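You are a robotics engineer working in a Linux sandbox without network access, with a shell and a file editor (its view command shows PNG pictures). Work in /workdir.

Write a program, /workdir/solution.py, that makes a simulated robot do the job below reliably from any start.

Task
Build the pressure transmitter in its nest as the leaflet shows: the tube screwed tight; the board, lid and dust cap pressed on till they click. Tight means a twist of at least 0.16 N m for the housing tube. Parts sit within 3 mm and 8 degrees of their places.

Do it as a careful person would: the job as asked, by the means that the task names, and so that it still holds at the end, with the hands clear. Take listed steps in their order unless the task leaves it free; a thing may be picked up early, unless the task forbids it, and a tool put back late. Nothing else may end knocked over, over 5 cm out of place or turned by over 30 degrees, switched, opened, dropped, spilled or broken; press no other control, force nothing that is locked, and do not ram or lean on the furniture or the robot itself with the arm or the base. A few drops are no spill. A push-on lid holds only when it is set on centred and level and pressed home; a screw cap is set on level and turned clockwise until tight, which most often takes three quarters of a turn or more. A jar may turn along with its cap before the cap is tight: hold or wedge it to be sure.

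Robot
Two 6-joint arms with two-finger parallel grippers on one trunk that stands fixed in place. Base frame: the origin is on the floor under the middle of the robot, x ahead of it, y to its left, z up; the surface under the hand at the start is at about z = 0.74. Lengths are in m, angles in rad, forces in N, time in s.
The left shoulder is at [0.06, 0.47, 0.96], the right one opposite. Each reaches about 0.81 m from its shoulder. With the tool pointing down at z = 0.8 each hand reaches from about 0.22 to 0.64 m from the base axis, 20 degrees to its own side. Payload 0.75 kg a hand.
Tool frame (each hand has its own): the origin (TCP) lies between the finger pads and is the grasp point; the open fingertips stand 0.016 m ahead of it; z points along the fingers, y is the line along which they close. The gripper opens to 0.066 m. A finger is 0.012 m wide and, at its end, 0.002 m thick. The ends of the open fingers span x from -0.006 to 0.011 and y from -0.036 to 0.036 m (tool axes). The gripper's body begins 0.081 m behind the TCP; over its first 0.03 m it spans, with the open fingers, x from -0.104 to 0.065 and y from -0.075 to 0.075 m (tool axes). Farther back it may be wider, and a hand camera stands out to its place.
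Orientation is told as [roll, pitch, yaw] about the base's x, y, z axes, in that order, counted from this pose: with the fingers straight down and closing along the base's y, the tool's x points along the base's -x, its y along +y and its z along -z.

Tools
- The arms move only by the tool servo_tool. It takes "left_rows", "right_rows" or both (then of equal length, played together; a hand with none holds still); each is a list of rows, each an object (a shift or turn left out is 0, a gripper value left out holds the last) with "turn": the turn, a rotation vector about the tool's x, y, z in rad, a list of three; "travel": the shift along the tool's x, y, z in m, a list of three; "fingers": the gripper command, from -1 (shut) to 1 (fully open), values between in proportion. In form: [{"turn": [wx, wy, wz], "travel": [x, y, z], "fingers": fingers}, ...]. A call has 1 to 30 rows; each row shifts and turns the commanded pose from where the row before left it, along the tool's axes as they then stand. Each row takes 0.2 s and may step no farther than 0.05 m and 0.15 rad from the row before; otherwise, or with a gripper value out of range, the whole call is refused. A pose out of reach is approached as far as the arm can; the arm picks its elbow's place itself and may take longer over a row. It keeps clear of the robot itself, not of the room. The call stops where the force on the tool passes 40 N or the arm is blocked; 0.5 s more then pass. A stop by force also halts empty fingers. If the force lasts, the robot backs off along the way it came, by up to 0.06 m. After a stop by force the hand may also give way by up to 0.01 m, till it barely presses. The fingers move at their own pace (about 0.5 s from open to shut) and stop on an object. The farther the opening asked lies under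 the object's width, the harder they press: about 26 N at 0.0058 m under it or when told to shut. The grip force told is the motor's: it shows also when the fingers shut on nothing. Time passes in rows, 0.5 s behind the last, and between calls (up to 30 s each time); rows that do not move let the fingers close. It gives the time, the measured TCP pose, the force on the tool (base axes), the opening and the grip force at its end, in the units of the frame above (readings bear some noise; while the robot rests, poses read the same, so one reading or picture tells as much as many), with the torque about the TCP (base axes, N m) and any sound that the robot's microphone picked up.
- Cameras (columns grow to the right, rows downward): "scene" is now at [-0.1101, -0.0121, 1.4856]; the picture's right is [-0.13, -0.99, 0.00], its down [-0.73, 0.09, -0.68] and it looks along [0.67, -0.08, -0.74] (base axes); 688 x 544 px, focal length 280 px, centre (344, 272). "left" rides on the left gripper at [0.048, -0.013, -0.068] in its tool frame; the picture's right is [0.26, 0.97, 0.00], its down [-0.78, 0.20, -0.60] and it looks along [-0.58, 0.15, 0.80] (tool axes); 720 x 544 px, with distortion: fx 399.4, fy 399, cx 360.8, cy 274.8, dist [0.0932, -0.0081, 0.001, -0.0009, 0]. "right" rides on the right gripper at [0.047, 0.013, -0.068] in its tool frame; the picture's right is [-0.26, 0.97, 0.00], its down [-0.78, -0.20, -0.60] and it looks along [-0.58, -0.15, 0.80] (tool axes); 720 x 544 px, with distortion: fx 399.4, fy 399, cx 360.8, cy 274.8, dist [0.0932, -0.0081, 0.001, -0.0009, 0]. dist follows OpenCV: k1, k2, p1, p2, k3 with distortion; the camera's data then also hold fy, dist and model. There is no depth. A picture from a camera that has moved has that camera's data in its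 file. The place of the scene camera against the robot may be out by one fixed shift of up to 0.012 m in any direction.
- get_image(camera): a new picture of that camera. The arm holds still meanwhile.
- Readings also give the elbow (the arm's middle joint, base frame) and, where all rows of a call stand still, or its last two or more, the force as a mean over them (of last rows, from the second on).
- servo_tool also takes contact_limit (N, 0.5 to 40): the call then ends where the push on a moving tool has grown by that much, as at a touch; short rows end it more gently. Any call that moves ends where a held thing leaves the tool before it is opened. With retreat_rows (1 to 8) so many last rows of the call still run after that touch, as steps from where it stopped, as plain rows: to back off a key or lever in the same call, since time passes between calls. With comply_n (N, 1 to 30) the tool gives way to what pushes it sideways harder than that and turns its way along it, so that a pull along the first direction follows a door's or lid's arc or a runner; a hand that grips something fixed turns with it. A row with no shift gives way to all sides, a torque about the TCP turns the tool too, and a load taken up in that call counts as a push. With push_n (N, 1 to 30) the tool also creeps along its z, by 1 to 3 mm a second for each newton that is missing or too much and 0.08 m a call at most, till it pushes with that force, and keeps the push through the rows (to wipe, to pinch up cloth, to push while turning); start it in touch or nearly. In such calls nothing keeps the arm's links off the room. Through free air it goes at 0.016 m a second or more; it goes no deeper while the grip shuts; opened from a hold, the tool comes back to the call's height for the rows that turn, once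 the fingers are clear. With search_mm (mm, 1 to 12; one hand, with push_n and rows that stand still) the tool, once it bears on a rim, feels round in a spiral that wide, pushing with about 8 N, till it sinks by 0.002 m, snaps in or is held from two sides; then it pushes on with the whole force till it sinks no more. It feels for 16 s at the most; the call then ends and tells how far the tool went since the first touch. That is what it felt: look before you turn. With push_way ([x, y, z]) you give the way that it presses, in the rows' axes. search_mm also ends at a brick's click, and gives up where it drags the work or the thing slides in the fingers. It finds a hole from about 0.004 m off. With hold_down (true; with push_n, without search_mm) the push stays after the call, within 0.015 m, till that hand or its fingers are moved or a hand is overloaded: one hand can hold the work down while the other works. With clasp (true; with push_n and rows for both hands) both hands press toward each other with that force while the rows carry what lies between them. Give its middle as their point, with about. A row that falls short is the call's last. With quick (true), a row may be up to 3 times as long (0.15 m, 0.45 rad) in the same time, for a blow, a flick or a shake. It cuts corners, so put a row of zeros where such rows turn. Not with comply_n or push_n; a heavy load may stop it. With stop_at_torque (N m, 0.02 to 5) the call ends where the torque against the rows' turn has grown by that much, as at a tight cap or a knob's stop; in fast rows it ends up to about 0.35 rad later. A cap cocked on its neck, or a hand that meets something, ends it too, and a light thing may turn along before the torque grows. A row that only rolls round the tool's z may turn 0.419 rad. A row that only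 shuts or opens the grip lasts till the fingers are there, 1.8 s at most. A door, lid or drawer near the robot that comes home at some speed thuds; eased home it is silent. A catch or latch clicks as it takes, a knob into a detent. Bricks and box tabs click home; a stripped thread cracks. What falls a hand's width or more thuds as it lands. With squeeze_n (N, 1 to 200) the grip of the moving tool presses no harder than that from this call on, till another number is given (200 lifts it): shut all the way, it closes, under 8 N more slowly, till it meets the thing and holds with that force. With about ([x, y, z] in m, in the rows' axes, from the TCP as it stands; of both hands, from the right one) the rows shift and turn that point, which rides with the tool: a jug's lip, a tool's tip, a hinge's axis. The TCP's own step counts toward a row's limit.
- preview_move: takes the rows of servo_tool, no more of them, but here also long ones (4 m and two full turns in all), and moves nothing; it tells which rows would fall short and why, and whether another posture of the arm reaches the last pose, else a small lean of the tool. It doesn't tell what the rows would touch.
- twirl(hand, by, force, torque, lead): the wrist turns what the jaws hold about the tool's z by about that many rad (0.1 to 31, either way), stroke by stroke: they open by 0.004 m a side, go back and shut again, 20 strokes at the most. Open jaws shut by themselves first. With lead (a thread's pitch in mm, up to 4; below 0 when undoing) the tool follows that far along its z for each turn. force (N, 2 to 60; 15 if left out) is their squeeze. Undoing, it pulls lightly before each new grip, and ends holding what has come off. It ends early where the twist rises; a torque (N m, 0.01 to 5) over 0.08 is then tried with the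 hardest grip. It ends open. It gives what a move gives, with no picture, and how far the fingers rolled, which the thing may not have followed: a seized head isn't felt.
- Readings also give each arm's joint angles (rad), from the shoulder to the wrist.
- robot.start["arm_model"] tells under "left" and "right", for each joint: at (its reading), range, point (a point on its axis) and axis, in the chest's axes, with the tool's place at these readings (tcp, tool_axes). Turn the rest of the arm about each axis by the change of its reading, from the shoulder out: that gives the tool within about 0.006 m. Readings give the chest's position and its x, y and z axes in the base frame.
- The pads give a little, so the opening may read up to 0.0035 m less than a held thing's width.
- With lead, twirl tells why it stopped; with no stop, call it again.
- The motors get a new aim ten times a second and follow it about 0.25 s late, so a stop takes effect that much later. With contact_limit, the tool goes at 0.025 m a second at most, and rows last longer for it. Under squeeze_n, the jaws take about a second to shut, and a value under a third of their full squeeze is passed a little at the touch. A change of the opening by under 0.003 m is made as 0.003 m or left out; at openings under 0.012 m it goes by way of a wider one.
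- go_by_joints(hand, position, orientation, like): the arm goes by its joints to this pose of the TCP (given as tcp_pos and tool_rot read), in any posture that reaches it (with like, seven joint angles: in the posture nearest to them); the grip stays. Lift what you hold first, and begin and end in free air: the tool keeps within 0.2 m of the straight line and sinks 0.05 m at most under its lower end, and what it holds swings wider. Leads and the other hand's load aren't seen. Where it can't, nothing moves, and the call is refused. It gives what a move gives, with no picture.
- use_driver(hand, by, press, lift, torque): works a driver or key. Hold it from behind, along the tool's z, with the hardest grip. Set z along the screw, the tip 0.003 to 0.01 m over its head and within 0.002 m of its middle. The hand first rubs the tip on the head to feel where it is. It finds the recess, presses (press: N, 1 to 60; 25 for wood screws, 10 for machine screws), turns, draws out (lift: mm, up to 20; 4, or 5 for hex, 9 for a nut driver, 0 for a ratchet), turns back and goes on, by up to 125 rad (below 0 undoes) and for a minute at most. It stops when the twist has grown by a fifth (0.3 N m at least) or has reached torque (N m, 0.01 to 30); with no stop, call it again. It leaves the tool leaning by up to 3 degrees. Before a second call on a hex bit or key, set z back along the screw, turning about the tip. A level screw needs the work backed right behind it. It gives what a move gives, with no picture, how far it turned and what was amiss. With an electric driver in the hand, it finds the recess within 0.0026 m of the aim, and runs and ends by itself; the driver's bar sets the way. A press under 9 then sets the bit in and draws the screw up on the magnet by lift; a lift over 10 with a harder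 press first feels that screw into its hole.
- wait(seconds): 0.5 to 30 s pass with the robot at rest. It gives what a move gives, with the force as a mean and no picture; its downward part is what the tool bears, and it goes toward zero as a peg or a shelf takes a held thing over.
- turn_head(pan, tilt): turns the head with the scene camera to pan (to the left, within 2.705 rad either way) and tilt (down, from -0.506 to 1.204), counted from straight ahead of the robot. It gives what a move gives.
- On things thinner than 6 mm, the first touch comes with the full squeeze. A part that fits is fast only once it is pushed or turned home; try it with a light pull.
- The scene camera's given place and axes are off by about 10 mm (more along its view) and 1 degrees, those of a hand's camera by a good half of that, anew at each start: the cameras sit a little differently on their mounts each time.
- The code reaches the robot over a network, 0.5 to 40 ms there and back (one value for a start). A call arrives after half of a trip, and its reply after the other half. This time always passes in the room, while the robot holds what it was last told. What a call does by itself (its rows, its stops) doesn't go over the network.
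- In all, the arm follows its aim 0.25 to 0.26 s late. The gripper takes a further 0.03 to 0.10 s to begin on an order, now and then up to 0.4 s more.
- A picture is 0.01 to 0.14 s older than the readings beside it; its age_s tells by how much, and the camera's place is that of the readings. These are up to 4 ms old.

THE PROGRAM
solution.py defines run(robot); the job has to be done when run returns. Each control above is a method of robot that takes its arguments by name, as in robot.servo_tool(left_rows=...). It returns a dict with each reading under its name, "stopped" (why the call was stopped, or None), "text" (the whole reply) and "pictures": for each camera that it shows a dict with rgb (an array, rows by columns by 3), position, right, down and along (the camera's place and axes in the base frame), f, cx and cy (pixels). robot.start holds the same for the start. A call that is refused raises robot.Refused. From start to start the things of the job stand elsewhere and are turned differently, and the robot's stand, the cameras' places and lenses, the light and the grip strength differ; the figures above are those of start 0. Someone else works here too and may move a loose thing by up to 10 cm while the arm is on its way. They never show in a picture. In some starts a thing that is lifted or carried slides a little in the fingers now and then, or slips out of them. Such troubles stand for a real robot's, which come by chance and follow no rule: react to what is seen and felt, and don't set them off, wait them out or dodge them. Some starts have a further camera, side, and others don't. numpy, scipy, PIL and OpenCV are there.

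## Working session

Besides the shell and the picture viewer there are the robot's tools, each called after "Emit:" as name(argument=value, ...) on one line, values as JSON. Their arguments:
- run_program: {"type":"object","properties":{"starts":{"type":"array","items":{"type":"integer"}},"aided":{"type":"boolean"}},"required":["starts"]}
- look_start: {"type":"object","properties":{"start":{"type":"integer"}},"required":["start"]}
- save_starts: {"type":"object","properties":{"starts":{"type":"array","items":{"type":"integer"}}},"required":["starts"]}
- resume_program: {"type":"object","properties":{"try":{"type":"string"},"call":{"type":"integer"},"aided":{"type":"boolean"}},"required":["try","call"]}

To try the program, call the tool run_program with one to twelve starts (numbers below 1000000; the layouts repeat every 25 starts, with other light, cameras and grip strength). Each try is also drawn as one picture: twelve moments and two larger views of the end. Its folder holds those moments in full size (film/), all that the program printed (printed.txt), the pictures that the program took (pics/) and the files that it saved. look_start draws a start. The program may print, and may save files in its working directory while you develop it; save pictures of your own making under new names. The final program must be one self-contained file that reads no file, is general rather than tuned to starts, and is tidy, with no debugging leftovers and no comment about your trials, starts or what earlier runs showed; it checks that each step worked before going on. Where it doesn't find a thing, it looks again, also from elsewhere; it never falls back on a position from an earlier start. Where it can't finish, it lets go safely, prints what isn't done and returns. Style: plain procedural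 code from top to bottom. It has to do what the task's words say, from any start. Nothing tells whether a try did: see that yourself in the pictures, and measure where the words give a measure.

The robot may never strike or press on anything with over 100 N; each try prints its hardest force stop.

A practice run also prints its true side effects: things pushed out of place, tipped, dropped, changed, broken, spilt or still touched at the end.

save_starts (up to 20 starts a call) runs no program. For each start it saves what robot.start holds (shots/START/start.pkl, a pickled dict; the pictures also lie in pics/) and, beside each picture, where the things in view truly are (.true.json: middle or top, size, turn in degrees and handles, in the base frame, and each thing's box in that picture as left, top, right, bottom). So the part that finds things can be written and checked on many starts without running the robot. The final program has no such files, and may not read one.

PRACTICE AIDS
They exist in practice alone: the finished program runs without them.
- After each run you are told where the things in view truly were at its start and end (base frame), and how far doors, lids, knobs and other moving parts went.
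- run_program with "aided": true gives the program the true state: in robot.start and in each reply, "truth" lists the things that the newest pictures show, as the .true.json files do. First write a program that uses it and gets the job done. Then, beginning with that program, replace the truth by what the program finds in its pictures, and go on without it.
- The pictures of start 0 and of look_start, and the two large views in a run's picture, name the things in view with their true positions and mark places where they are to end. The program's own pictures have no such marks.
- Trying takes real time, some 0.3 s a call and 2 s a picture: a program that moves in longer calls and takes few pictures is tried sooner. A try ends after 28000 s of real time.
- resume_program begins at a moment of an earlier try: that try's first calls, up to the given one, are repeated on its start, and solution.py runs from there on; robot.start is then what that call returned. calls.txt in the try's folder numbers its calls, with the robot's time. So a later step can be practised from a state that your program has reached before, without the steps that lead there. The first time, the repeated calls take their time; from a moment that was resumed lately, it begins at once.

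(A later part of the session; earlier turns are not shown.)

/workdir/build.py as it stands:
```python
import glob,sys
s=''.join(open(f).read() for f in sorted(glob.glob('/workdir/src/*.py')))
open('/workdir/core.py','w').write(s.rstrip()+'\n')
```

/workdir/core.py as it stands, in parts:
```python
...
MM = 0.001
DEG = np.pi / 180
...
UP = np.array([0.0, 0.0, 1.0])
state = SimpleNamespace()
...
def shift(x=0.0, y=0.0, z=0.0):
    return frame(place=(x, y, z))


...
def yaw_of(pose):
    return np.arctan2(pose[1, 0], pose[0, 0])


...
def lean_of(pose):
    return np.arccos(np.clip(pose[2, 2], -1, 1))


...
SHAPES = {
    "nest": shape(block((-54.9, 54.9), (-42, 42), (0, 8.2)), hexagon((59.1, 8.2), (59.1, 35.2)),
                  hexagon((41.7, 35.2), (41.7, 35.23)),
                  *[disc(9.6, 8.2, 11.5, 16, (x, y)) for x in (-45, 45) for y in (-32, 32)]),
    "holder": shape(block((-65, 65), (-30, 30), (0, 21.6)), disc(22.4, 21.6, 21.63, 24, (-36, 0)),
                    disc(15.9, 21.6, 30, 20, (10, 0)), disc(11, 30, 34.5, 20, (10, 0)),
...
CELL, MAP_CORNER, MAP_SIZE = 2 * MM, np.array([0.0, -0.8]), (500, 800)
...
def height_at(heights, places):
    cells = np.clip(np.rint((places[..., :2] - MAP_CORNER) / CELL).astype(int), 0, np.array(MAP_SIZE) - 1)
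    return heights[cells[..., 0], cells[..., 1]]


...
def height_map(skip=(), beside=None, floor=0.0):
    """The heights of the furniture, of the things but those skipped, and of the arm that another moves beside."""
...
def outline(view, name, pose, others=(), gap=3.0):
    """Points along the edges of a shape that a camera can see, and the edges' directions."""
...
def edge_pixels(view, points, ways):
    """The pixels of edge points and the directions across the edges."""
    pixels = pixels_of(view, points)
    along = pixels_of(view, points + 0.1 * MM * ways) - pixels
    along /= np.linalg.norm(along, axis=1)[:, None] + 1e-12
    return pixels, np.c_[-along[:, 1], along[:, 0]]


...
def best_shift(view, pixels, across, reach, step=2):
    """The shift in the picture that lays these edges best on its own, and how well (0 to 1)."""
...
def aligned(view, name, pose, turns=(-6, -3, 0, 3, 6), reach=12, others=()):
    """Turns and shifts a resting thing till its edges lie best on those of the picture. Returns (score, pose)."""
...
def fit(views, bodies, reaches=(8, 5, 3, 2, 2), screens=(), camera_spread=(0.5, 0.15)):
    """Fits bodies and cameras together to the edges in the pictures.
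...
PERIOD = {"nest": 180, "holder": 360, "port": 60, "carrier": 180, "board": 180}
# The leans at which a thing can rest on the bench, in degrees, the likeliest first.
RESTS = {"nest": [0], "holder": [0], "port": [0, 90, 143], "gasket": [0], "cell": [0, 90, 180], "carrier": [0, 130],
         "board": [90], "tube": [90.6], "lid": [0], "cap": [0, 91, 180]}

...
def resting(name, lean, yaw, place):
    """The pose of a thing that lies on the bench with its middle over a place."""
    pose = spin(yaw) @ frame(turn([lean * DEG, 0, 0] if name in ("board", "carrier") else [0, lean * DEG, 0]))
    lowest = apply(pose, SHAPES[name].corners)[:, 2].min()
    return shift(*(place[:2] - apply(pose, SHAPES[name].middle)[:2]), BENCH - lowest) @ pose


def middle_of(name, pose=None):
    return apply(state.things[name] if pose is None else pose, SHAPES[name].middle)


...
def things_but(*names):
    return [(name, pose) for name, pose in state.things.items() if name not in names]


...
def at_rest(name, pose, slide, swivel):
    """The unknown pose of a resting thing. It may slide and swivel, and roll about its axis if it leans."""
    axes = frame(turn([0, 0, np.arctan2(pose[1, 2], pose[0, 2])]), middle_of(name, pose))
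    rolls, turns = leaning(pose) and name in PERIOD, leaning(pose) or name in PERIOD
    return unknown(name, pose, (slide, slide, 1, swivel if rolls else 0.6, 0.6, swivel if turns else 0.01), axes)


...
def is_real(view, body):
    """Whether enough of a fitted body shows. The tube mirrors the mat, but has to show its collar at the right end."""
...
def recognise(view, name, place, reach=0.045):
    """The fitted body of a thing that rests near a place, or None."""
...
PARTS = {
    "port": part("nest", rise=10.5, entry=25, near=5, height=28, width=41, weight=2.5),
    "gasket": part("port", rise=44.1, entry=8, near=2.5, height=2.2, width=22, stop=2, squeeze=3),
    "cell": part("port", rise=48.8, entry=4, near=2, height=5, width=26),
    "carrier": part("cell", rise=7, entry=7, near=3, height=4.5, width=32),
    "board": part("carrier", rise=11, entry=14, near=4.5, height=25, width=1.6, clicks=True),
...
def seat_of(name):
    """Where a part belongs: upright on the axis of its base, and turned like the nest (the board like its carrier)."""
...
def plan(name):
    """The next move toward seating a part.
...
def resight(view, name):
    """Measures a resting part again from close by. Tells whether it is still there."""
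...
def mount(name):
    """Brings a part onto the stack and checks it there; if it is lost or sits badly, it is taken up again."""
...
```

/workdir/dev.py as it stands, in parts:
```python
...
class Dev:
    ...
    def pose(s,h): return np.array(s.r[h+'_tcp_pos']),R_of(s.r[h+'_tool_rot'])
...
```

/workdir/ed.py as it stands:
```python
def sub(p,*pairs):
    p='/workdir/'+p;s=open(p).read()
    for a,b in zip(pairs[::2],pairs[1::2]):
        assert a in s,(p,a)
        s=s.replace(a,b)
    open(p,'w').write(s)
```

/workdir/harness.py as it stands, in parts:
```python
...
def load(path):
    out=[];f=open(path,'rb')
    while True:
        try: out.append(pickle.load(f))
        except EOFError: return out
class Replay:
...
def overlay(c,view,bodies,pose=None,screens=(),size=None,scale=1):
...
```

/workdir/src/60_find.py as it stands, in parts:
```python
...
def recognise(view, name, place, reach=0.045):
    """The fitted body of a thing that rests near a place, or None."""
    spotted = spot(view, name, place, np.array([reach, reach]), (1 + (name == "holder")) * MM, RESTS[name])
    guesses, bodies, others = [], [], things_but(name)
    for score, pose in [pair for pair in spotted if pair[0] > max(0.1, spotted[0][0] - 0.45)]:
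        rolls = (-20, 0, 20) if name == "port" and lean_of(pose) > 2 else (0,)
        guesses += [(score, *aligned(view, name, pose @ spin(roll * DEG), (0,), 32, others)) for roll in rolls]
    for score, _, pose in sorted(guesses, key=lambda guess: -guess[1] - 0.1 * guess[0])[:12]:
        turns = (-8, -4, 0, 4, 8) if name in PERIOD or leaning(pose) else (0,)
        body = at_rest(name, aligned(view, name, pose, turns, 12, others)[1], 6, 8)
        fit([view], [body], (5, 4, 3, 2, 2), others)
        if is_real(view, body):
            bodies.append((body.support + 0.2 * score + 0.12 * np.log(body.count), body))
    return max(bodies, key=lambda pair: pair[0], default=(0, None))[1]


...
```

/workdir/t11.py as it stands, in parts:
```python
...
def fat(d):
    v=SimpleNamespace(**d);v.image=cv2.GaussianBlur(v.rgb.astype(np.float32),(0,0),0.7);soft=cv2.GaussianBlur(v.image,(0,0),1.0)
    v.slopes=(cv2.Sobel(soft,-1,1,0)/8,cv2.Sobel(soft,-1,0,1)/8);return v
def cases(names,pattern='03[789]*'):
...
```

```bash
cd /workdir && cat pic.py; python3 pic.py 4 420 1.0 043_start18:56 043_start18:61 043_start18:63 043_start18:65 043_start18:67 043_start18:69 043_start18:71 043_start18:75; cat t11.py t19.py
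```

```text
"""pic.py cols size scale run:call[:x:y]... -> v/a.png (hand pictures turned by 180 degrees)"""
import sys,cv2,numpy as np,pickle
def fetch(run,call):
    f=open(f'/workdir/runs/{run}/replies.pkl','rb')
    for i in range(call+1): n,k,r=pickle.load(f)
    return k['camera'],r['pictures'][k['camera']],r
if __name__=='__main__':
    cols,w,s=int(sys.argv[1]),int(sys.argv[2]),float(sys.argv[3]);ims=[]
    for a in sys.argv[4:]:
        a=a.split(':');cam,p,_=fetch(a[0],int(a[1]));im=p['rgb'][...,::-1]
        if cam!='scene': im=im[::-1,::-1]
        x,y=(int(a[2]),int(a[3])) if len(a)>2 else (360,270)
        if w:
            im=cv2.copyMakeBorder(np.ascontiguousarray(im),300,300,300,300,cv2.BORDER_CONSTANT)[300+y-w//2:300+y+w//2,300+x-w//2:300+x+w//2]
        else: im=cv2.copyMakeBorder(np.ascontiguousarray(im),0,0,0,720-im.shape[1],cv2.BORDER_CONSTANT)
        im=cv2.resize(im,None,fx=s,fy=s,interpolation=cv2.INTER_CUBIC)
        cv2.putText(im,':'.join(a[:2]),(5,18),0,0.6,(0,255,255),2);ims.append(im)
    while len(ims)%cols: ims.append(ims[0]*0)
    cv2.imwrite('v/a.png',np.vstack([np.hstack(ims[i:i+cols]) for i in range(0,len(ims),cols)]))
"""offline test of recognise on collected views: t11.py names [glob]"""
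import os;os.environ['OPENBLAS_NUM_THREADS']='1'
import core as c, harness as H, numpy as np, pickle,sys,glob,time,cv2
from core import *
cv2.setNumThreads(1)
def fat(d):
    v=SimpleNamespace(**d);v.image=cv2.GaussianBlur(v.rgb.astype(np.float32),(0,0),0.7);soft=cv2.GaussianBlur(v.image,(0,0),1.0)
    v.slopes=(cv2.Sobel(soft,-1,1,0)/8,cv2.Sobel(soft,-1,0,1)/8);return v
def cases(names,pattern='03[789]*'):
    for d in sorted(glob.glob(f'runs/{pattern}/views.pkl')):
        run=d.split('/')[1];n,st=pickle.load(open(f'runs/{run}/ck_begin.pkl','rb'));sv,out=pickle.load(open(d,'rb'))
        for k,(name,point,v,T) in enumerate(out):
            if name not in names or 'hand' not in v: continue
            vars(state).update(st);state.things={'nest':st['things']['nest']}
            for o in LOOSE:
                if o!=name and o in T: state.things[o]=resting(o,T[o]['tilt'],(T[o]['yaw']-90*(o=='tube'))*DEG,np.array(T[o]['centre'])+[.006,0,0])
            yield run,k,name,point,fat(v),T[name]
if __name__=='__main__':
  for run,k,name,point,v,t in cases(sys.argv[1].split(','),*sys.argv[2:]):
    t0=time.time();b=recognise(v,name,point)
    if not b: print(run,k,name,'NONE',t['centre'],t['tilt']);continue
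    p=b.pose;lean=np.degrees(lean_of(p));yaw=np.degrees(yaw_of(p) if lean<45 else np.arctan2(p[1,2],p[0,2]))
    d=(middle_of(name,p)-t['centre'])*1000;dy=wrap(yaw-t['yaw'],360 if lean>45 else PERIOD.get(name,1e-9))
    bad=np.linalg.norm(d[:2])>20 or abs(lean-t['tilt'])>8 or (abs(dy)>8 and (lean<45 or name=='tube'))
    print(run,k,name,'BAD' if bad else 'ok',d.round(),f"lean {lean:.0f}/{t['tilt']} dyaw {dy:.0f} sup {b.support:.2f}/{b.count} {time.time()-t0:.1f}s",getattr(b,'note',''),flush=True)
import t3,core as c,numpy as np,sys,pickle,time
from core import *
rng=np.random.default_rng(1)
for name,lean in [('cap',91),('cap',180),('cell',90),('cell',180),('carrier',130),('gasket',0)]:
  for k in range(4):
    n,d=pickle.load(open('runs/039_start5/ck_stock.pkl','rb'));vars(state).update(d,relays=[])
    for e in list(PARTS)[:list(PARTS).index(name)]: state.things[e]=seat_of(e);state.built.append(e)
    place=np.array([rng.uniform(.28,.58),rng.choice([-.16,-.35,.42,-.2]),0]);yaw=rng.uniform(0,6.28)
    state.things[name]=resting(name,lean,yaw,place);t=time.time();out=''
    for i in range(5):
        try: m=plan(name)
        except Stuck: out+=' NOGRIP';break
        out+=f" {m.name*(m.name!=name)}:{m.hand[0]}{m.cost:.0f}"+(f">{np.degrees(lean_of(m.goal)):.0f}" if m.relay else '')+('skew' if m.skew else '')
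        state.things[m.name]=m.goal if abs(np.degrees(lean_of(m.goal))-30)>1 else resting(name,0,yaw_of(m.goal),m.goal[:3,3])
        state.relays.append(m.name)
        if not m.relay: break
    print(name,lean,place[:2].round(2),round(np.degrees(yaw)),out,f'{time.time()-t:.0f}s',flush=True)
```

View /workdir/v/a.png

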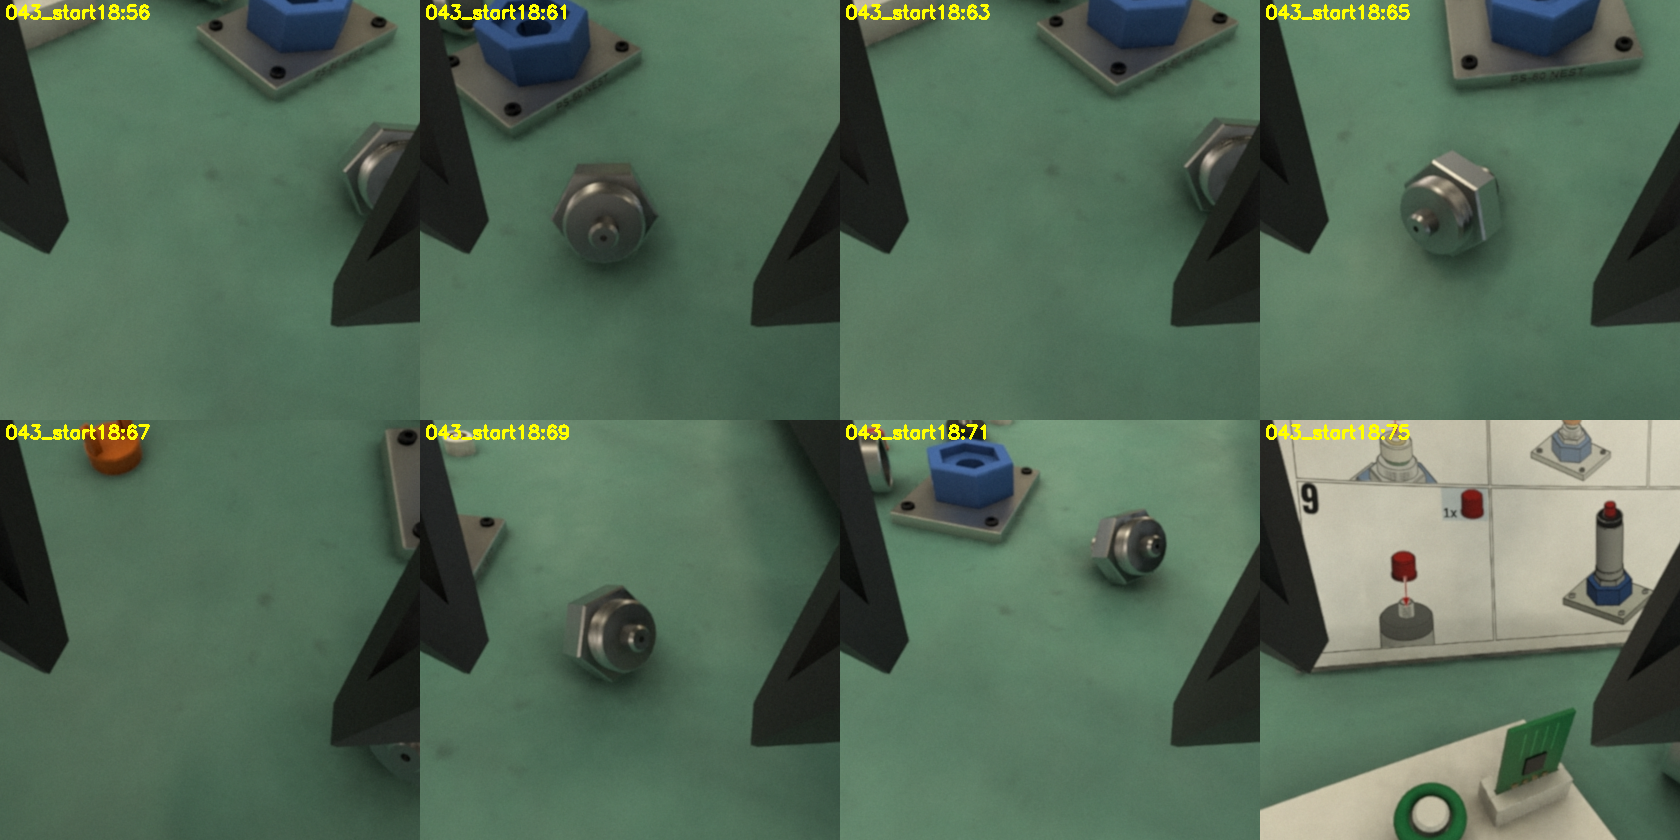

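```bash
cd /workdir && cat > t21.py <<'E'
from core import *
for name in PARTS:
    s=SHAPES[name]
    vol=[ConvexHull(x) for x in s.solids]
    g=np.random.default_rng(0).uniform(s.corners.min(0),s.corners.max(0),(200000,3))
    ins=np.any([(g@p[:,:3].T+p[:,3]<0).all(1) for p in s.planes],0);com=g[ins].mean(0)
    h=ConvexHull(s.corners);eq=np.unique(h.equations.round(4),axis=0);out={}
    for e in eq:
        on=s.corners[np.abs(s.corners@e[:3]+e[3])<0.15e-3]
        u=np.cross(e[:3],[.3,.5,.8]);u/=np.linalg.norm(u);v=np.cross(e[:3],u)
        try: hh=ConvexHull(np.c_[on@u,on@v])
        except Exception: continue
        m=-(hh.equations[:,:2]@[com@u,com@v]+hh.equations[:,2]).max()
        if m>-0.5e-3:
            az=np.degrees(np.arctan2(e[1],e[0]))%PERIOD.get(name,1e-6)
            out.setdefault(round(np.degrees(np.arccos(np.clip(-e[2],-1,1)))),set()).add((round(az),round(m*1000,1),round(-(com@e[:3]+e[3])*1000,1)))
    print(name,(com*1000).round(1))
    for k in sorted(out): print('   ',k,sorted(out[k],key=lambda t:-t[1])[:4])
E
python3 t21.py; grep -h "tilt [1-9]" runs/0[34]*/log.txt | grep -v " tube " | sed 's/.* \(port\|cap\|cell\|lid\|carrier\|board\|gasket\) .*tilt \([0-9]*\).*/\1 \2/' | sort | uniq -c
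```

```text
port [ 0.  -0.  26.9]
    0 [(0, np.float64(10.3), np.float64(26.9))]
    62 [(60, np.float64(3.0), np.float64(21.9)), (0, np.float64(3.0), np.float64(21.9))]
    90 [(60, np.float64(6.0), np.float64(20.7)), (0, np.float64(6.0), np.float64(20.7))]
    110 [(60, np.float64(1.3), np.float64(21.5)), (0, np.float64(1.3), np.float64(21.5))]
    124 [(35, np.float64(0.4), np.float64(23.1)), (25, np.float64(0.4), np.float64(23.1))]
    137 [(25, np.float64(-0.0), np.float64(23.3)), (45, np.float64(-0.0), np.float64(23.3)), (55, np.float64(-0.0), np.float64(23.3)), (5, np.float64(-0.0), np.float64(23.3))]
    143 [(45, np.float64(1.4), np.float64(23.2)), (15, np.float64(1.4), np.float64(23.2)), (45, np.float64(1.3), np.float64(23.2)), (15, np.float64(1.3), np.float64(23.2))]
    144 [(52, np.float64(1.1), np.float64(23.2)), (53, np.float64(1.1), np.float64(23.2)), (38, np.float64(1.1), np.float64(23.2)), (7, np.float64(1.1), np.float64(23.2))]
    180 [(0, np.float64(4.7), np.float64(25.3)), (15, np.float64(4.6), np.float64(25.3)), (45, np.float64(4.6), np.float64(25.3)), (37, np.float64(4.6), np.float64(25.3))]
gasket [ 0.  -0.   2.2]
    0 [(0, np.float64(8.7), np.float64(2.2))]
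    180 [(0, np.float64(8.7), np.float64(2.2))]
cell [ 0.  -0.   6.8]
    0 [(0, np.float64(12.9), np.float64(6.8)), (0, np.float64(10.7), np.float64(6.9)), (0, np.float64(10.6), np.float64(6.9))]
    90 [(0, np.float64(1.1), np.float64(12.9))]
    180 [(0, np.float64(12.3), np.float64(6.9)), (0, np.float64(8.4), np.float64(6.9))]
carrier [-0.  -0.   6.9]
    0 [(0, np.float64(15.8), np.float64(6.9))]
    90 [(95, np.float64(1.4), np.float64(15.9)), (75, np.float64(1.4), np.float64(15.9)), (85, np.float64(1.4), np.float64(15.9)), (55, np.float64(1.4), np.float64(15.9))]
    107 [(125, np.float64(0.6), np.float64(16.4)), (55, np.float64(0.6), np.float64(16.4))]
    131 [(90, np.float64(4.6), np.float64(14.7))]
    180 [(0, np.float64(3.9), np.float64(17.9))]
board [ 0.  -0.  18.8]
    0 [(0, np.float64(0.8), np.float64(18.8))]
    90 [(90, np.float64(12.0), np.float64(0.8)), (0, np.float64(0.8), np.float64(12.0))]
    180 [(0, np.float64(0.8), np.float64(18.8))]
tube [ 0.  -0.  39.7]
    0 [(0, np.float64(20.6), np.float64(39.7))]
    91 [(0, np.float64(1.8), np.float64(20.3)), (0, np.float64(1.8), np.float64(20.4)), (0, np.float64(1.7), np.float64(20.4))]
    180 [(0, np.float64(19.9), np.float64(40.3))]
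lid [-0.  -0.1 10.2]
    0 [(0, np.float64(15.9), np.float64(10.2))]
    61 [(0, np.float64(1.2), np.float64(18.8)), (0, np.float64(1.2), np.float64(18.9))]
    90 [(0, np.float64(1.7), np.float64(19.9)), (0, np.float64(1.7), np.float64(19.7)), (0, np.float64(1.7), np.float64(19.8))]
    138 [(0, np.float64(1.5), np.float64(17.3)), (0, np.float64(1.4), np.float64(17.3)), (0, np.float64(1.1), np.float64(17.3)), (0, np.float64(1.0), np.float64(17.3))]
    180 [(0, np.float64(5.1), np.float64(18.6))]
cap [ 0.  -0.   7.5]
    0 [(0, np.float64(9.4), np.float64(7.5)), (0, np.float64(6.4), np.float64(7.6))]
    94 [(0, np.float64(0.8), np.float64(9.0)), (0, np.float64(0.8), np.float64(9.1))]
    129 [(0, np.float64(-0.2), np.float64(11.2)), (0, np.float64(-0.3), np.float64(11.2))]
    180 [(0, np.float64(7.7), np.float64(8.2))]
      1 carrier 1
     57 port 143
     12 port 60
     52 port 90
```

```bash
cd /workdir && cat > grab.py <<'E'
"""grab.py run [last call] [from checkpoint]: replays a logged run, saving state+views at recognise/resight/gauge -> runs/<run>/cases.pkl"""
import os;os.environ['OPENBLAS_NUM_THREADS']='1'
import sys,importlib.util,pickle,copy,harness as H,numpy as np
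run=sys.argv[1];last=int(sys.argv[2]) if len(sys.argv)>2 else 10**6
spec=importlib.util.spec_from_file_location('cu',f'runs/{run}/core_used.py');c=importlib.util.module_from_spec(spec);spec.loader.exec_module(c)
r=H.Replay(f'runs/{run}/replies.pkl');r.log=r.log[:last+1];out=[]
def slim(v): return {k:x for k,x in vars(v).items() if k in('rgb','pose','focal','centre','dist','fingers','hand','width','joints','tool')}
def snap(): return copy.deepcopy({k:x for k,x in vars(c.state).items() if k not in('robot','sightings','reply','furniture')})
def truth():
    T={}
    for n,k,x in r.log[:r.i+1]:
        t=x.get('truth') if isinstance(x,dict) else None
        for q in (t['things'] if isinstance(t,dict) else t or []): T[H.NAMES.get(q['name'])]=q
    return T
def hook(n):
    f=getattr(c,n)
    def g(view,name,*a):
        out.append((n,r.i,name,a,slim(view),snap(),truth().get(name)));return f(view,name,*a)
    setattr(c,n,g)
hook('recognise');hook('resight')
try:
    if len(sys.argv)>3:
        n,d=pickle.load(open(f'runs/{run}/ck_{sys.argv[3]}.pkl','rb'));c.state.relays=[];vars(c.state).update(d,robot=r);r.i=n
        for name in c.PARTS:
            if name not in c.state.built: c.mount(name)
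    else: c.run(r)
except SystemExit as e: print(e)
pickle.dump((c.state.furniture,out),open(f'runs/{run}/cases.pkl','wb'));print(len(out),'cases')
E
cat > t22.py <<'E'
"""t22.py kind names runs...: offline recognise/resight on grabbed cases"""
import os;os.environ['OPENBLAS_NUM_THREADS']='1'
import core as c, harness as H, sys,pickle,time,glob
from core import *
from t11 import fat
ims=[]
for f in sorted(x for g in sys.argv[3:] for x in glob.glob(f'runs/{g}/cases.pkl')):
    furn,out=pickle.load(open(f,'rb'))
    for kind,i,name,a,v,st,t in out:
        if kind!=sys.argv[1] or name not in sys.argv[2].split(','): continue
        vars(state).update(st,furniture=furn);v=fat(v);t0=time.time()
        if kind=='recognise': b=recognise(v,name,*a);p=b and b.pose;x=b and f'sup {b.support:.2f}/{b.count}'
        else: p=state.things[name] if resight(v,name) else None;x=getattr(state,'note','')
        far=np.linalg.norm((a[0] if a else middle_of(name))[:2]-t['centre'][:2])*1000 if t else -1
        if p is None: print(f.split('/')[1],i,name,'NONE',f'asked {far:.0f} mm off',x or '');continue
        lean=np.degrees(lean_of(p));yaw=np.degrees(yaw_of(p) if lean<45 else np.arctan2(p[1,2],p[0,2]))
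        print(f.split('/')[1],i,name,((middle_of(name,p)-t['centre'])*1000).round(1) if t else '',f"lean {lean:.1f}/{t and t['tilt']} yaw {yaw:.0f}",x,f'{time.time()-t0:.1f}s',flush=True)
        ims.append(H.overlay(c,v,[(name,p)],None,things_but(name),260,1))
if ims:
    while len(ims)%7: ims.append(ims[0]*0)
    cv2.imwrite('v/a.png',np.vstack([np.hstack(ims[i:i+7]) for i in range(0,len(ims),7)]))
E
(python3 grab.py 043_start18 80 & python3 grab.py 043_start23 160 & wait) 2>&1 | tail -5
python3 - <<'E'
from ed import sub
sub('src/45_colour.py','''RESTS = {"nest": [0], "holder": [0], "port": [0, 90, 143], "gasket": [0], "cell": [0, 90, 180], "carrier": [0, 130],
         "board": [90], "tube": [90.6], "lid": [0], "cap": [0, 91, 180]}''','''RESTS = {"nest": [0], "holder": [0], "port": [0, 61, 90, 110, 143], "gasket": [0], "cell": [0, 90, 180],
         "carrier": [0, 130], "board": [90], "tube": [90.6], "lid": [0, 61, 138], "cap": [0, 92, 180]}''')
E
python3 build.py; python3 t22.py recognise port,lid 043_start18 043_start23
```

```text
end of log
11 cases
end of log
13 cases
043_start18 56 port NONE asked 99 mm off 
043_start18 61 port [ 9.4  2.  -1.5] lean 60.6/60 yaw 137 sup 0.70/461 6.1s
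043_start18 63 port NONE asked 99 mm off 
043_start18 65 port [ 9.   2.  -1.6] lean 60.6/60 yaw 137 sup 0.76/397 5.8s
043_start18 67 port NONE asked 99 mm off 
043_start18 69 port [ 9.4  1.3 -1.6] lean 60.7/60 yaw 138 sup 0.81/386 5.7s
043_start18 71 port NONE asked 99 mm off 
043_start18 75 port NONE asked 373 mm off 
043_start18 79 port NONE asked 388 mm off 
043_start23 52 port [ 0.   1.4 -2.5] lean 143.6/143 yaw -131 sup 0.81/285 6.3s
043_start23 54 lid [-1.9  1.9 -0.3] lean 0.2/0 yaw -0 sup 0.93/123 1.7s
043_start23 106 port [-0.7  1.3 -1.8] lean 89.9/90 yaw -151 sup 0.69/329 6.2s
043_start23 158 port [-0.8  2.  -2. ] lean 0.2/0 yaw -0 sup 0.77/440 5.8s
```

```bash
cd /workdir && cat > t23.py <<'E'
"""t23.py name leans count: offline planning for fallen parts near their own place"""
import os;os.environ['OPENBLAS_NUM_THREADS']='1'
import core as c,numpy as np,sys,pickle,time,glob
from core import *
cv2.setNumThreads(1)
name=sys.argv[1];rng=np.random.default_rng(int(sys.argv[4]) if len(sys.argv)>4 else 1);cks=sorted(glob.glob('runs/0[34][139]*/ck_stock.pkl'))
for lean in map(int,sys.argv[2].split(',')):
  for k in range(int(sys.argv[3])):
    ck=cks[rng.integers(len(cks))];n,d=pickle.load(open(ck,'rb'));vars(state).update(d,relays=[])
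    home=middle_of(name)
    for e in list(PARTS)[:list(PARTS).index(name)]: state.things[e]=seat_of(e);state.built.append(e)
    room=cv2.distanceTransform((height_map((name,))==0).astype(np.uint8),cv2.DIST_L2,5)*CELL
    while True:
        a=rng.uniform(0,6.28);place=home+0.1*np.array([np.cos(a),np.sin(a),0])*rng.uniform(.6,1)
        if height_at(room,place)>SHAPES[name].radius: break
    yaw=rng.uniform(0,6.28)
    state.things[name]=resting(name,lean,yaw,place);t=time.time();out=''
    for i in range(6):
        try: m=plan(name)
        except Stuck: out+=' NOGRIP';break
        out+=f" {m.name*(m.name!=name)}:{m.hand[0]}{m.cost:.0f}"+(f">{np.degrees(lean_of(m.goal)):.0f}" if m.relay else '')+('skew' if m.skew else '')
        state.things[m.name]=m.goal if abs(np.degrees(lean_of(m.goal))-30)>1 else resting(name,0,yaw_of(m.goal),m.goal[:3,3])
        state.relays.append(m.name)
        if not m.relay: break
    print(name,lean,ck.split('/')[1],place[:2].round(2),round(np.degrees(yaw)),out,f'{time.time()-t:.0f}s',flush=True)
E
(timeout 560 python3 t23.py port 61,90 14 > v/o1.txt & timeout 560 python3 t23.py port 143,110 14 2 > v/o2.txt & wait); cat v/o1.txt v/o2.txt
```

```text
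port 61 039_start5 [0.48 0.16] 147  :l5>0 :l1 3s
port 61 039_start6 [0.34 0.16] 271  :l4>0 :l1 5s
port 61 043_start19 [0.28 0.14] 109  :l8>0 :r0 4s
port 61 039_start8 [0.25 0.29] 101  lid:l6>0 :l16>0 :r2 9s
port 61 039_start6 [0.38 0.25] 349  :l8>0 :l1 5s
port 61 039_start6 [0.33 0.17] 224  :l5>0 :l1 6s
port 61 039_start5 [0.61 0.04] 184  :l14>0 :l1 4s
port 61 041_start9 [0.34 0.21] 295  :l4>0 :l1 3s
port 61 031_start1 [0.56 0.02] 289  :l31>61skew :l6>0 :l2 11s
port 61 041_start13 [ 0.53 -0.18] 315  :r9>0 cap:r10>0 :r2 8s
port 61 033_start8 [0.25 0.26] 232  lid:l6>0 :l7>0 :r2 6s
port 61 039_start5 [0.55 0.02] 101  :l8>0 :l1 2s
port 61 039_start5 [0.49 0.15] 9  :l9>0 :l1 2s
port 61 033_start4 [0.43 0.22] 298  :l15>0 :l8 2s
port 90 039_start5 [0.53 0.05] 277  :l27>61 :l5>0 :l1 7s
port 90 043_start24 [0.37 0.11] 23  :l15>0 :l0 2s
port 90 041_start9 [0.38 0.34] 114  :l14>0 :l0 2s
port 90 043_start19 [ 0.3 -0. ] 143  :r12>61 :r4>0 :r0 7s
port 90 039_start6 [0.39 0.26] 38  :l11>0 :l1 3s
port 90 031_start0 [0.31 0.05] 261  :l16>0 :l2 3s
port 90 039_start6 [0.31 0.22] 227  :l11>0 :l1 5s
port 90 041_start12 [0.44 0.23] 196  :l14>0 :r1 3s
port 90 043_start23 [0.54 0.13] 92  :l11>0 :l2 3s
port 90 033_start20 [0.41 0.24] 164  :l26>0 :l8 2s
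port 90 033_start4 [0.42 0.37] 132  :l23>0 :l8 2s
port 90 041_start10 [0.61 0.22] 102  carrier:l4>0 :l15>0skew :l1 9s
port 90 033_start20 [0.46 0.27] 350  :l20>0 :l8 3s
port 90 033_start8 [0.27 0.11] 273  lid:l6>0 :r11>0 :r1 6s
port 143 043_start19 [0.29 0.15] 33  :l19>61 :r4>0 :r0 11s
port 143 033_start7 [0.56 0.1 ] 68  :l39>143 :l29>61 :l13>0 :l7 28s
port 143 043_start24 [0.33 0.1 ] 202  :r18>61 :r5>0 :l0 7s
port 143 031_start1 [0.59 0.15] 241  :l34>61 :l6>0 :l2 9s
port 143 043_start69 [ 0.25 -0.01] 246  :r33>61 :r5>0 :r0 6s
port 143 039_start20 [0.44 0.24] 124  :l30>61 :r11>0 :r7 6s
port 143 041_start10 [0.63 0.12] 114  carrier:l6>0 :l37>110 :l15>61 :l6>0 :l1 21s
port 143 039_start6 [0.47 0.14] 250  :l22>61 :l6>0 :l1 7s
port 143 041_start13 [ 0.54 -0.16] 306  :r26>61 cap:r10>0 :r8>0 :r2 11s
port 143 033_start14 [0.36 0.01] 186  tube:l20>91 :r23>61 :l6>0 :l3 9s
port 143 041_start9 [0.39 0.22] 321  :l20>61 :l5>0 :l1 8s
port 143 041_start10 [0.57 0.24] 14  carrier:l4>0 :l25>110 :l15>61 :l6>0 :l1 18s
port 143 039_start8 [0.29 0.14] 350  lid:l6>0 :l23>61 :l8>0 :r2 11s
port 143 041_start13 [ 0.39 -0.15] 147  cap:r10>0 :r39>61 :r7>0 :r2 10s
port 110 039_start2 [0.44 0.16] 217  tube:l24>91 :l14>61 :r6>0 :l1 8s
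port 110 033_start20 [0.52 0.14] 162  :l23>61 :r11>0 :r7 7s
port 110 039_start8 [0.27 0.29] 200  lid:l6>0 :l18>61 :r8>0 :r1 10s
port 110 039_start6 [0.48 0.14] 5  :l21>61 :l5>0 :l1 6s
port 110 031_start0 [0.45 0.11] 40  :l15>61 :r6>0 :r2 8s
port 110 033_start8 [0.19 0.23] 18  lid:l6>0 :l14>61 :r5>0 :r1 11s
port 110 041_start15 [0.44 0.38] 2  :l14>61 :r6>0 :r2 8s
port 110 039_start2 [0.34 0.13] 221  tube:l24>91 :l14>61 :r6>0 :l1 10s
port 110 031_start0 [0.42 0.13] 203  :l15>61 :r6>0 :r2 9s
port 110 033_start8 [0.26 0.14] 66  lid:l6>0 :l15>61 :r5>0 :r1 12s
port 110 033_start14 [ 0.36 -0.02] 312  tube:l19>91 :r15>61 :r6>0 :l3 8s
port 110 039_start5 [0.58 0.05] 351  :l31>90 :l11>0 :l1 9s
port 110 043_start19 [0.38 0.1 ] 223  :l13>61 :l4>0 :r0 7s
port 110 041_start11 [0.52 0.31] 290  :l17>61 :l6>0 :l1 7s
```

```bash
cd /workdir && (python3 grab.py 041_start11 70; python3 t22.py recognise tube 041_start11; cp v/a.png v/b.png; python3 pic.py 4 420 1.0 041_start11:62 041_start11:67 041_start11:371 041_start11:375; ls runs/041_start11/fits | grep tube | head -20 | tr '\n' ' ')
```

```text
end of log
8 cases
041_start11 62 tube NONE asked 20 mm off 
041_start11 67 tube [-4.4 -5.8 -0.9] lean 90.6/91 yaw 114 sup 0.47/214 1.4s
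0062_132_tube.jpg 0062_133_tube.jpg 0062_134_tube.jpg 0062_135_tube.jpg 0062_136_tube.jpg 0062_137_tube.jpg 0062_138_tube.jpg 0062_139_tube.jpg 0062_140_tube.jpg 0062_141_tube.jpg 0062_142_tube.jpg 0062_143_tube.jpg 0067_144_tube.jpg 0067_145_tube.jpg 0067_146_tube.jpg 0067_147_tube.jpg 0067_148_tube.jpg 0067_149_tube.jpg 0067_150_tube.jpg 0067_151_tube.jpg 
```

View /workdir/v/a.png

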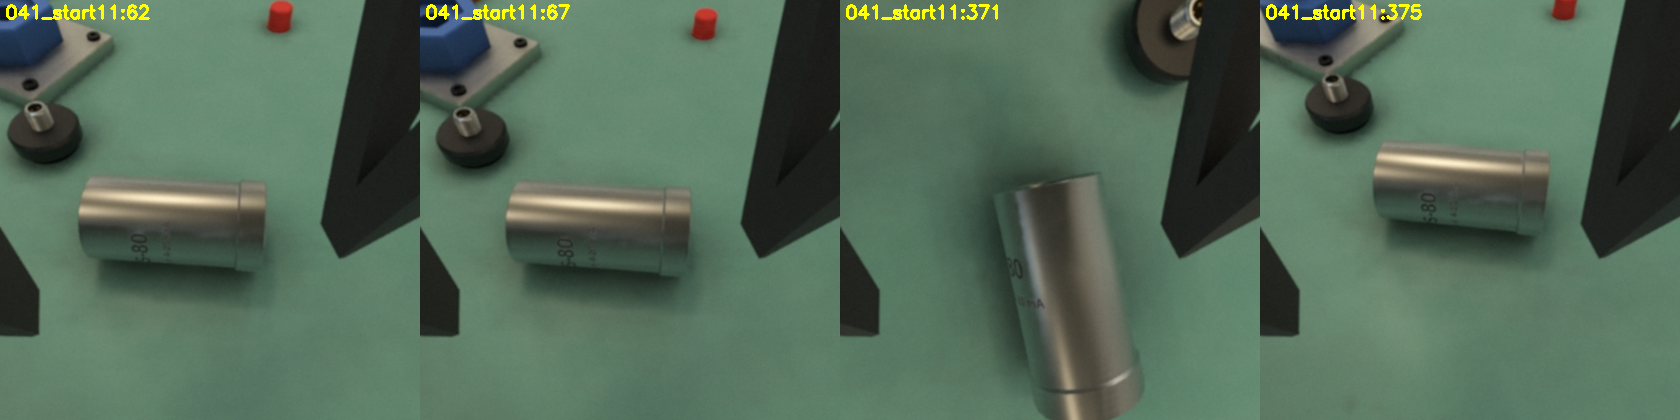

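```bash
cd /workdir && cat > t24.py <<'E'
import os;os.environ['OPENBLAS_NUM_THREADS']='1'
import core as c, harness as H, sys,pickle,time,glob
from core import *
from t11 import fat
furn,out=pickle.load(open('runs/041_start11/cases.pkl','rb'))
for kind,i,name,a,v,st,t in out:
    if name!='tube': continue
    vars(state).update(st,furniture=furn);v=fat(v)
    p=resting('tube',90.6,(114)*DEG,np.array([.378,-.1403,0]))
    for flip in (0,):
      for off in range(-20,21,2):
        q=shift(*(np.array([np.cos(24*DEG),np.sin(24*DEG),0])*off*MM))@p
        s=best_shift(v,*edge_pixels(v,*outline(v,name,q,things_but(name),5)),2)[1]
        b=at_rest(name,q,6,8);fit([v],[b],(5,4,3,2,2),things_but(name))
        print(i,off,f'{s:.2f} sup {b.support:.2f}',(middle_of(name,b.pose)*1000).round(1),is_real(v,b))
E
python3 t24.py
```

```text
62 -20 0.23 sup 0.24 [ 360.  -148.1  760.4] False
62 -18 0.33 sup 0.22 [ 361.  -147.3  760.1] False
62 -16 0.35 sup 0.41 [ 364.3 -146.4  760.4] False
62 -14 0.35 sup 0.45 [ 364.5 -146.2  760.2] True
62 -12 0.30 sup 0.38 [ 369.  -144.3  759.9] False
62 -10 0.33 sup 0.41 [ 369.1 -144.2  759.8] False
62 -8 0.33 sup 0.43 [ 369.2 -144.2  759.8] True
62 -6 0.26 sup 0.46 [ 374.  -142.   760.1] True
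62 -4 0.26 sup 0.45 [ 374.1 -141.9  760. ] True
62 -2 0.36 sup 0.51 [ 378.  -138.8  758.6] True
62 0 0.39 sup 0.63 [ 377.4 -140.3  760.8] True
62 2 0.31 sup 0.62 [ 377.4 -140.3  760.8] True
62 4 0.17 sup 0.26 [ 380.9 -138.6  760.5] False
62 6 0.15 sup 0.19 [ 382.2 -138.   760.4] False
62 8 0.16 sup 0.22 [ 384.3 -137.1  760.4] False
62 10 0.17 sup 0.21 [ 385.9 -136.5  760.5] False
62 12 0.16 sup 0.14 [ 387.9 -135.1  760.2] False
62 14 0.15 sup 0.19 [ 391.5 -133.3  760.2] False
62 16 0.13 sup 0.26 [ 393.3 -133.5  760.6] False
62 18 0.14 sup 0.27 [ 394.1 -133.1  760.3] False
62 20 0.16 sup 0.22 [ 395.1 -132.6  760.2] False
67 -20 0.24 sup 0.30 [ 360.  -147.8  760.3] False
67 -18 0.34 sup 0.26 [ 362.1 -147.2  760.8] False
67 -16 0.36 sup 0.49 [ 363.8 -146.2  760.5] True
67 -14 0.34 sup 0.48 [ 364.1 -146.1  760.3] True
67 -12 0.32 sup 0.47 [ 368.8 -144.1  759.9] True
67 -10 0.34 sup 0.47 [ 368.8 -144.1  759.9] True
67 -8 0.34 sup 0.44 [ 368.8 -144.   759.9] True
67 -6 0.26 sup 0.48 [ 373.7 -141.9  760.1] True
67 -4 0.27 sup 0.45 [ 373.8 -141.8  760. ] True
67 -2 0.36 sup 0.33 [ 377.2 -139.9  759.9] False
67 0 0.36 sup 0.67 [ 377.1 -140.2  760.9] True
67 2 0.27 sup 0.67 [ 377.1 -140.2  760.9] True
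67 4 0.13 sup 0.16 [ 381.  -138.4  760.6] False
67 6 0.13 sup 0.15 [ 383.6 -137.2  760.6] False
67 8 0.15 sup 0.13 [ 384.5 -136.8  760.5] False
67 10 0.14 sup 0.17 [ 387.  -135.6  760.4] False
67 12 0.14 sup 0.17 [ 389.4 -134.6  760.4] False
67 14 0.12 sup 0.19 [ 391.1 -133.5  760.5] False
67 16 0.13 sup 0.29 [ 393.5 -133.4  760.5] False
67 18 0.13 sup 0.23 [ 394.5 -132.3  760.5] False
67 20 0.15 sup 0.16 [ 397.4 -129.9  760.2] False
```

```bash
cd /workdir && python3 - <<'E'
from ed import sub
sub('src/60_find.py','''        body = at_rest(name, aligned(view, name, pose, turns, 12, others)[1], 6, 8)
        fit([view], [body], (5, 4, 3, 2, 2), others)
        if is_real(view, body):
            bodies.append((body.support + 0.2 * score + 0.12 * np.log(body.count), body))
''','''        pose = aligned(view, name, pose, turns, 12, others)[1]
        for aside in range(-18, 19, 3) if name == "tube" and score > spotted[0][0] - 0.1 else (0,):
            body = at_rest(name, shift(*np.cross(pose[:3, 2], UP) * aside * MM) @ pose, 6, 8)
            fit([view], [body], (5, 4, 3, 2, 2), others)
            if is_real(view, body):
                bodies.append((body.support + 0.2 * score + 0.12 * np.log(body.count), body))
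''','''    """The fitted body of a thing that rests near a place, or None."""''','''    """The fitted body of a thing that rests near a place, or None.

    Streaks of light on the tube look like its edges, so it is also tried to both sides of where it seems to be.
    """''')
E
python3 build.py; python3 t22.py recognise tube 041_start11 043_start23; grep -n "board" runs/043_start69/log.txt | head; awk '/plan   board/,/note_built   board/' runs/043_start69/log.txt | cut -c1-200 | head -60
```

```text
041_start11 62 tube [10.2  0.3 -1.7] lean 91.2/91 yaw 114 sup 0.70/231 3.1s
041_start11 67 tube [10.   0.5 -2. ] lean 90.8/91 yaw 114 sup 0.71/200 2.6s
043_start23 58 tube [-0.9  0.9 -1.5] lean 90.7/91 yaw 151 sup 0.88/275 2.1s
13:board    [ 0.47 -0.04  0.78] [ 3.43 -0.86 -0.62] lean 0.3/0 dyaw -0.3
321:431 plan   board cost 4.50 right relay False q [ 0.7   1.01  0.81  0.32  1.23 -1.35] [ 0.43  0.6   1.4   0.34  1.04 -1.33] w2 skew 0.00
322:434 resight   board True [478.66 -41.48 780.76] lean 0 TRUE [475 -40 781] yaw -68.0 tilt 0
323:436 resight   board True [478.66 -41.46 780.48] lean 0 TRUE [475 -40 781] yaw -68.0 tilt 0
390:509 inspect  True board rel [  0.   -0.6   0.3 -24.9  -1.9  -6.3] sup 0.84 TRUE [ 501 -200  836] yaw -88.0 tilt 0
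391:509 fasten  True board
392:509 note_built   board
393:== checkpoint board after call 509
611:END ['port', 'gasket', 'cell', 'carrier', 'board', 'tube', 'lid'] 840 calls 1458 s; clock 1259.2
431 plan   board cost 4.50 right relay False q [ 0.7   1.01  0.81  0.32  1.23 -1.35] [ 0.43  0.6   1.4   0.34  1.04 -1.33] w2 skew 0.00
434 resight   board True [478.66 -41.48 780.76] lean 0 TRUE [475 -40 781] yaw -68.0 tilt 0
436 resight   board True [478.66 -41.46 780.48] lean 0 TRUE [475 -40 781] yaw -68.0 tilt 0
438 inch right True [  2.7   2.3   1.1  10.9 -10.4  -5.3] z810.2 push 0 F[15.9, 14.0, -3.6] w13.0
439 inch right True [-0.   0.6 -0.7  2.1  1.7 -1.6] z812.0 push 0 F[-6.9, -6.6, 0.0] w13.0
440 bear right True (0,) z[478.92 -42.61 811.95] F[-3.6, -3.5, -2.0] twist -0.04 w13.0
441 inch right True [ 0.2  1.1  3.9  7.9 -2.8  1.2] z807.4 push 0 F[-12.3, -10.1, 1.6] w13.0
442 inch right True [-1.3 -0.5 -5.  -2.8  9.3  2. ] z816.3 push 0 F[16.2, 12.9, -2.2] w13.0
443 inch right True [ 0.1  0.2 -1.6  0.2  3.3  1.1] z812.9 push 0 F[2.4, 1.1, 3.1] w13.0
444 bear right True (0,) z[478.72 -42.65 813.61] F[-7.3, -6.2, -1.7] twist -0.01 w13.0
445 inch right True [-0.3  0.6  2.8  4.4  1.3  4.8] z808.5 push 0 F[-2.5, -2.3, 2.3] w13.0
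446 inch right True [ 1.4  0.7 -1.   4.2 -5.9  1.5] z812.3 push 0 F[3.4, 2.7, -4.8] w13.0
447 inch right True [-0.8  1.3  1.2  6.8 -0.9  0.5] z810.1 push 0 F[-14.0, -11.5, 0.3] w13.0
448 inch right True [-0.8  0.9 -0.7  4.4 -4.8  3.8] z812.0 push 0 F[-2.1, -1.8, -3.8] w13.0
449 inch right True [-1.  -0.9 -1.5 -0.2  2.5 -1.9] z812.8 push 0 F[16.1, 12.7, -2.7] w13.0
449 settle right True 12 calls [-1.  -0.9 -1.5 -0.2  2.5 -1.9]
451 inch right True [-0.9 -1.1 -3.4 -2.4  4.5 -7.2] z790.1 push 0 F[-6.7, -5.7, -1.5] w13.0
452 inch right True [ 1.4  1.5  4.7  3.9 -0.4 -1.1] z782.0 push 0 F[10.8, 8.1, -1.6] w13.0
453 inch right True [-0.6 -0.2  0.3 -1.6  4.6 -1.5] z786.4 push 0 F[-3.3, -2.4, -3.2] w13.0
454 inch right True [ 0.2 -0.1 -0.5  0.5  1.2 -3.8] z787.2 push 0 F[0.4, -0.5, -1.0] w13.0
455 bear right True (0,) z[478.32 -41.41 787.41] F[-4.2, -4.3, -0.5] twist 0.02 w13.0
455 settle right True 5 calls [ 0.3 -0.1 -0.7  0.9  0.6 -2.7]
456 set_fingers right True -> 0.5 33.4N
457 pick right  
459 watch right True 
461 gauge right True rel [-4.   1.7 26.6 -1.5  1.9  4.9] intool [ 1.73 -0.3  17.02] axis [-304.   -1. -953.] sup 0.87
462 inch right True [-0.6 -0.7 -2.7 -0.5 -0.3  2.2] z836.3 push 0 F[11.2, 4.9, -1.7] w0.5
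463 inch right True [-0.9  0.8  2.3  5.1 -3.2  1.5] z831.3 push 0 F[-10.5, -5.1, 2.3] w0.5
464 inch right True [ 0.6  0.2 -1.2  2.1 -7.3 -0.1] z834.7 push 0 F[1.9, 0.5, -6.6] w0.5
465 inch right True [ 1.8 -1.  -0.7 -5.6 -7.5  5.7] z834.2 push 0 F[12.4, 5.6, -2.9] w0.5
466 inch right True [-0.4  1.  -0.3  1.8  2.7  3.8] z833.9 push 0 F[-2.2, -1.8, -2.5] w0.5
467 inch right True [-0.4 -0.7 -1.2 -6.8  0.4  9. ] z834.7 push 0 F[3.0, 1.2, -0.4] w0.5
468 bear right True (0,) z[ 504.86 -201.85  860.21] F[4.1, 1.1, -0.9] twist 0.04 w0.5
469 inch right True [-0.1 -2.9 -1.  -5.   6.6  2.8] z834.5 push 0 F[1.0, 0.1, 2.6] w0.5
470 inch right True [ 1.6  0.1 -0.2  8.6  0.7 -1.4] z833.7 push 0 F[-0.6, -0.5, -0.9] w0.5
471 inch right True [-2.  -0.7  2.1 -0.2  7.2 -0.6] z831.4 push 0 F[-5.7, -1.6, 1.3] w0.5
472 inch right True [-1.3 -0.9  1.2 -0.1  2.9 -1.3] z832.3 push 0 F[2.9, 2.3, -6.2] w0.5
472 settle right True 11 calls [-1.3 -0.9  1.2 -0.1  2.9 -1.3]
474 gauge right True rel [-1.2  1.3 15.5  3.5  1.3  7.1] intool [ 1.54 -0.26 17.51] axis [-303.   -0. -953.] sup 0.84
475 inch right True [-0.1 -0.6 -0.5  0.9 -3.1  2.9] z833.9 push 0 F[1.4, 0.6, -5.2] w0.5
476 bear right True (0,) z[ 506.02 -201.76  860.33] F[5.5, 3.2, -1.3] twist -0.00 w0.5
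477 inch right True [-1.9  0.9 -1.  -0.4  2.7 -2.2] z834.5 push 0 F[-1.1, 0.5, 2.0] w0.5
478 inch right True [  1.1   0.8   1.1   1.  -10.7  -6.3] z832.4 push 0 F[-7.8, -3.8, -0.1] w0.5
479 inch right True [-1.9  0.  -1.5  3.2  3.3  2. ] z835.0 push 0 F[6.3, 2.1, -3.8] w0.5
480 inch right True [-0.1 -0.2 -1.9 -2.   1.1  9.8] z835.3 push 0 F[7.3, 3.3, -3.1] w0.5
481 bear right True (0,) z[ 504.43 -202.53  861.51] F[-1.0, 0.2, -1.9] twist -0.05 w0.5
482 inch right True [-0.4 -0.3 -2.1 -1.6  7.4 -5.9] z835.6 push 0 F[-1.6, -0.2, 2.4] w0.5
483 inch right True [-0.2 -0.2 -0.7 -0.7  3.9 -2.5] z834.1 push 0 F[-5.8, -1.8, 1.3] w0.5
484 bear right True (0,) z[ 504.23 -202.63  860.09] F[-2.7, -1.2, -2.0] twist 0.02 w0.5
484 settle right True 10 calls [ 0.1 -0.2 -0.8 -1.5  1.6 -2.2]
486 gauge right True rel [-0.2 -0.5 18.  -2.1  4.1  3.6] intool [ 1.6   0.06 17.35] axis [-300.   -4. -954.] sup 0.88
486 line_up right True 
487 inch right True [ 0.8 -1.  -0.1 -3.1 -3.4 -4.9] z832.5 push 0 F[-7.6, -2.9, 0.7] w0.5
488 inch right True [ 0.  -1.2 -0.8 -3.6 -1.6 -3.3] z831.3 push 0 F[-6.9, -3.1, 1.7] w0.5
489 inch right True [-0.4  0.1 -1.   4.3  0.4 -3.8] z830.3 push 0 F[-1.4, -0.4, 1.7] w0.5
490 inch right True [ 0.1  0.2  0.5  6.5 -2.7 -4.4] z827.8 push 0 F[-8.2, -4.9, 0.6] w0.5
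491 inch right True [ 1.2 -0.4  0.3  1.8 -4.9  0.9] z825.6 push 0 F[5.1, 3.8, 0.8] w0.5
492 inch right True [ 1.1 -0.4  2.3  3.5 -7.9  2.6] z821.2 push 0 F[-9.2, -4.1, 1.1] w0.5
493 inch right True [-0.5 -0.3 -1.9 -1.3 -1.  -0.9] z821.2 push 0 F[4.9, 2.5, 1.1] w0.5
494 inch right True [ 0.  -0.7  0.4 -0.3 -7.9 -1.6] z818.8 push 0 F[-9.0, -3.4, 1.6] w0.5
```

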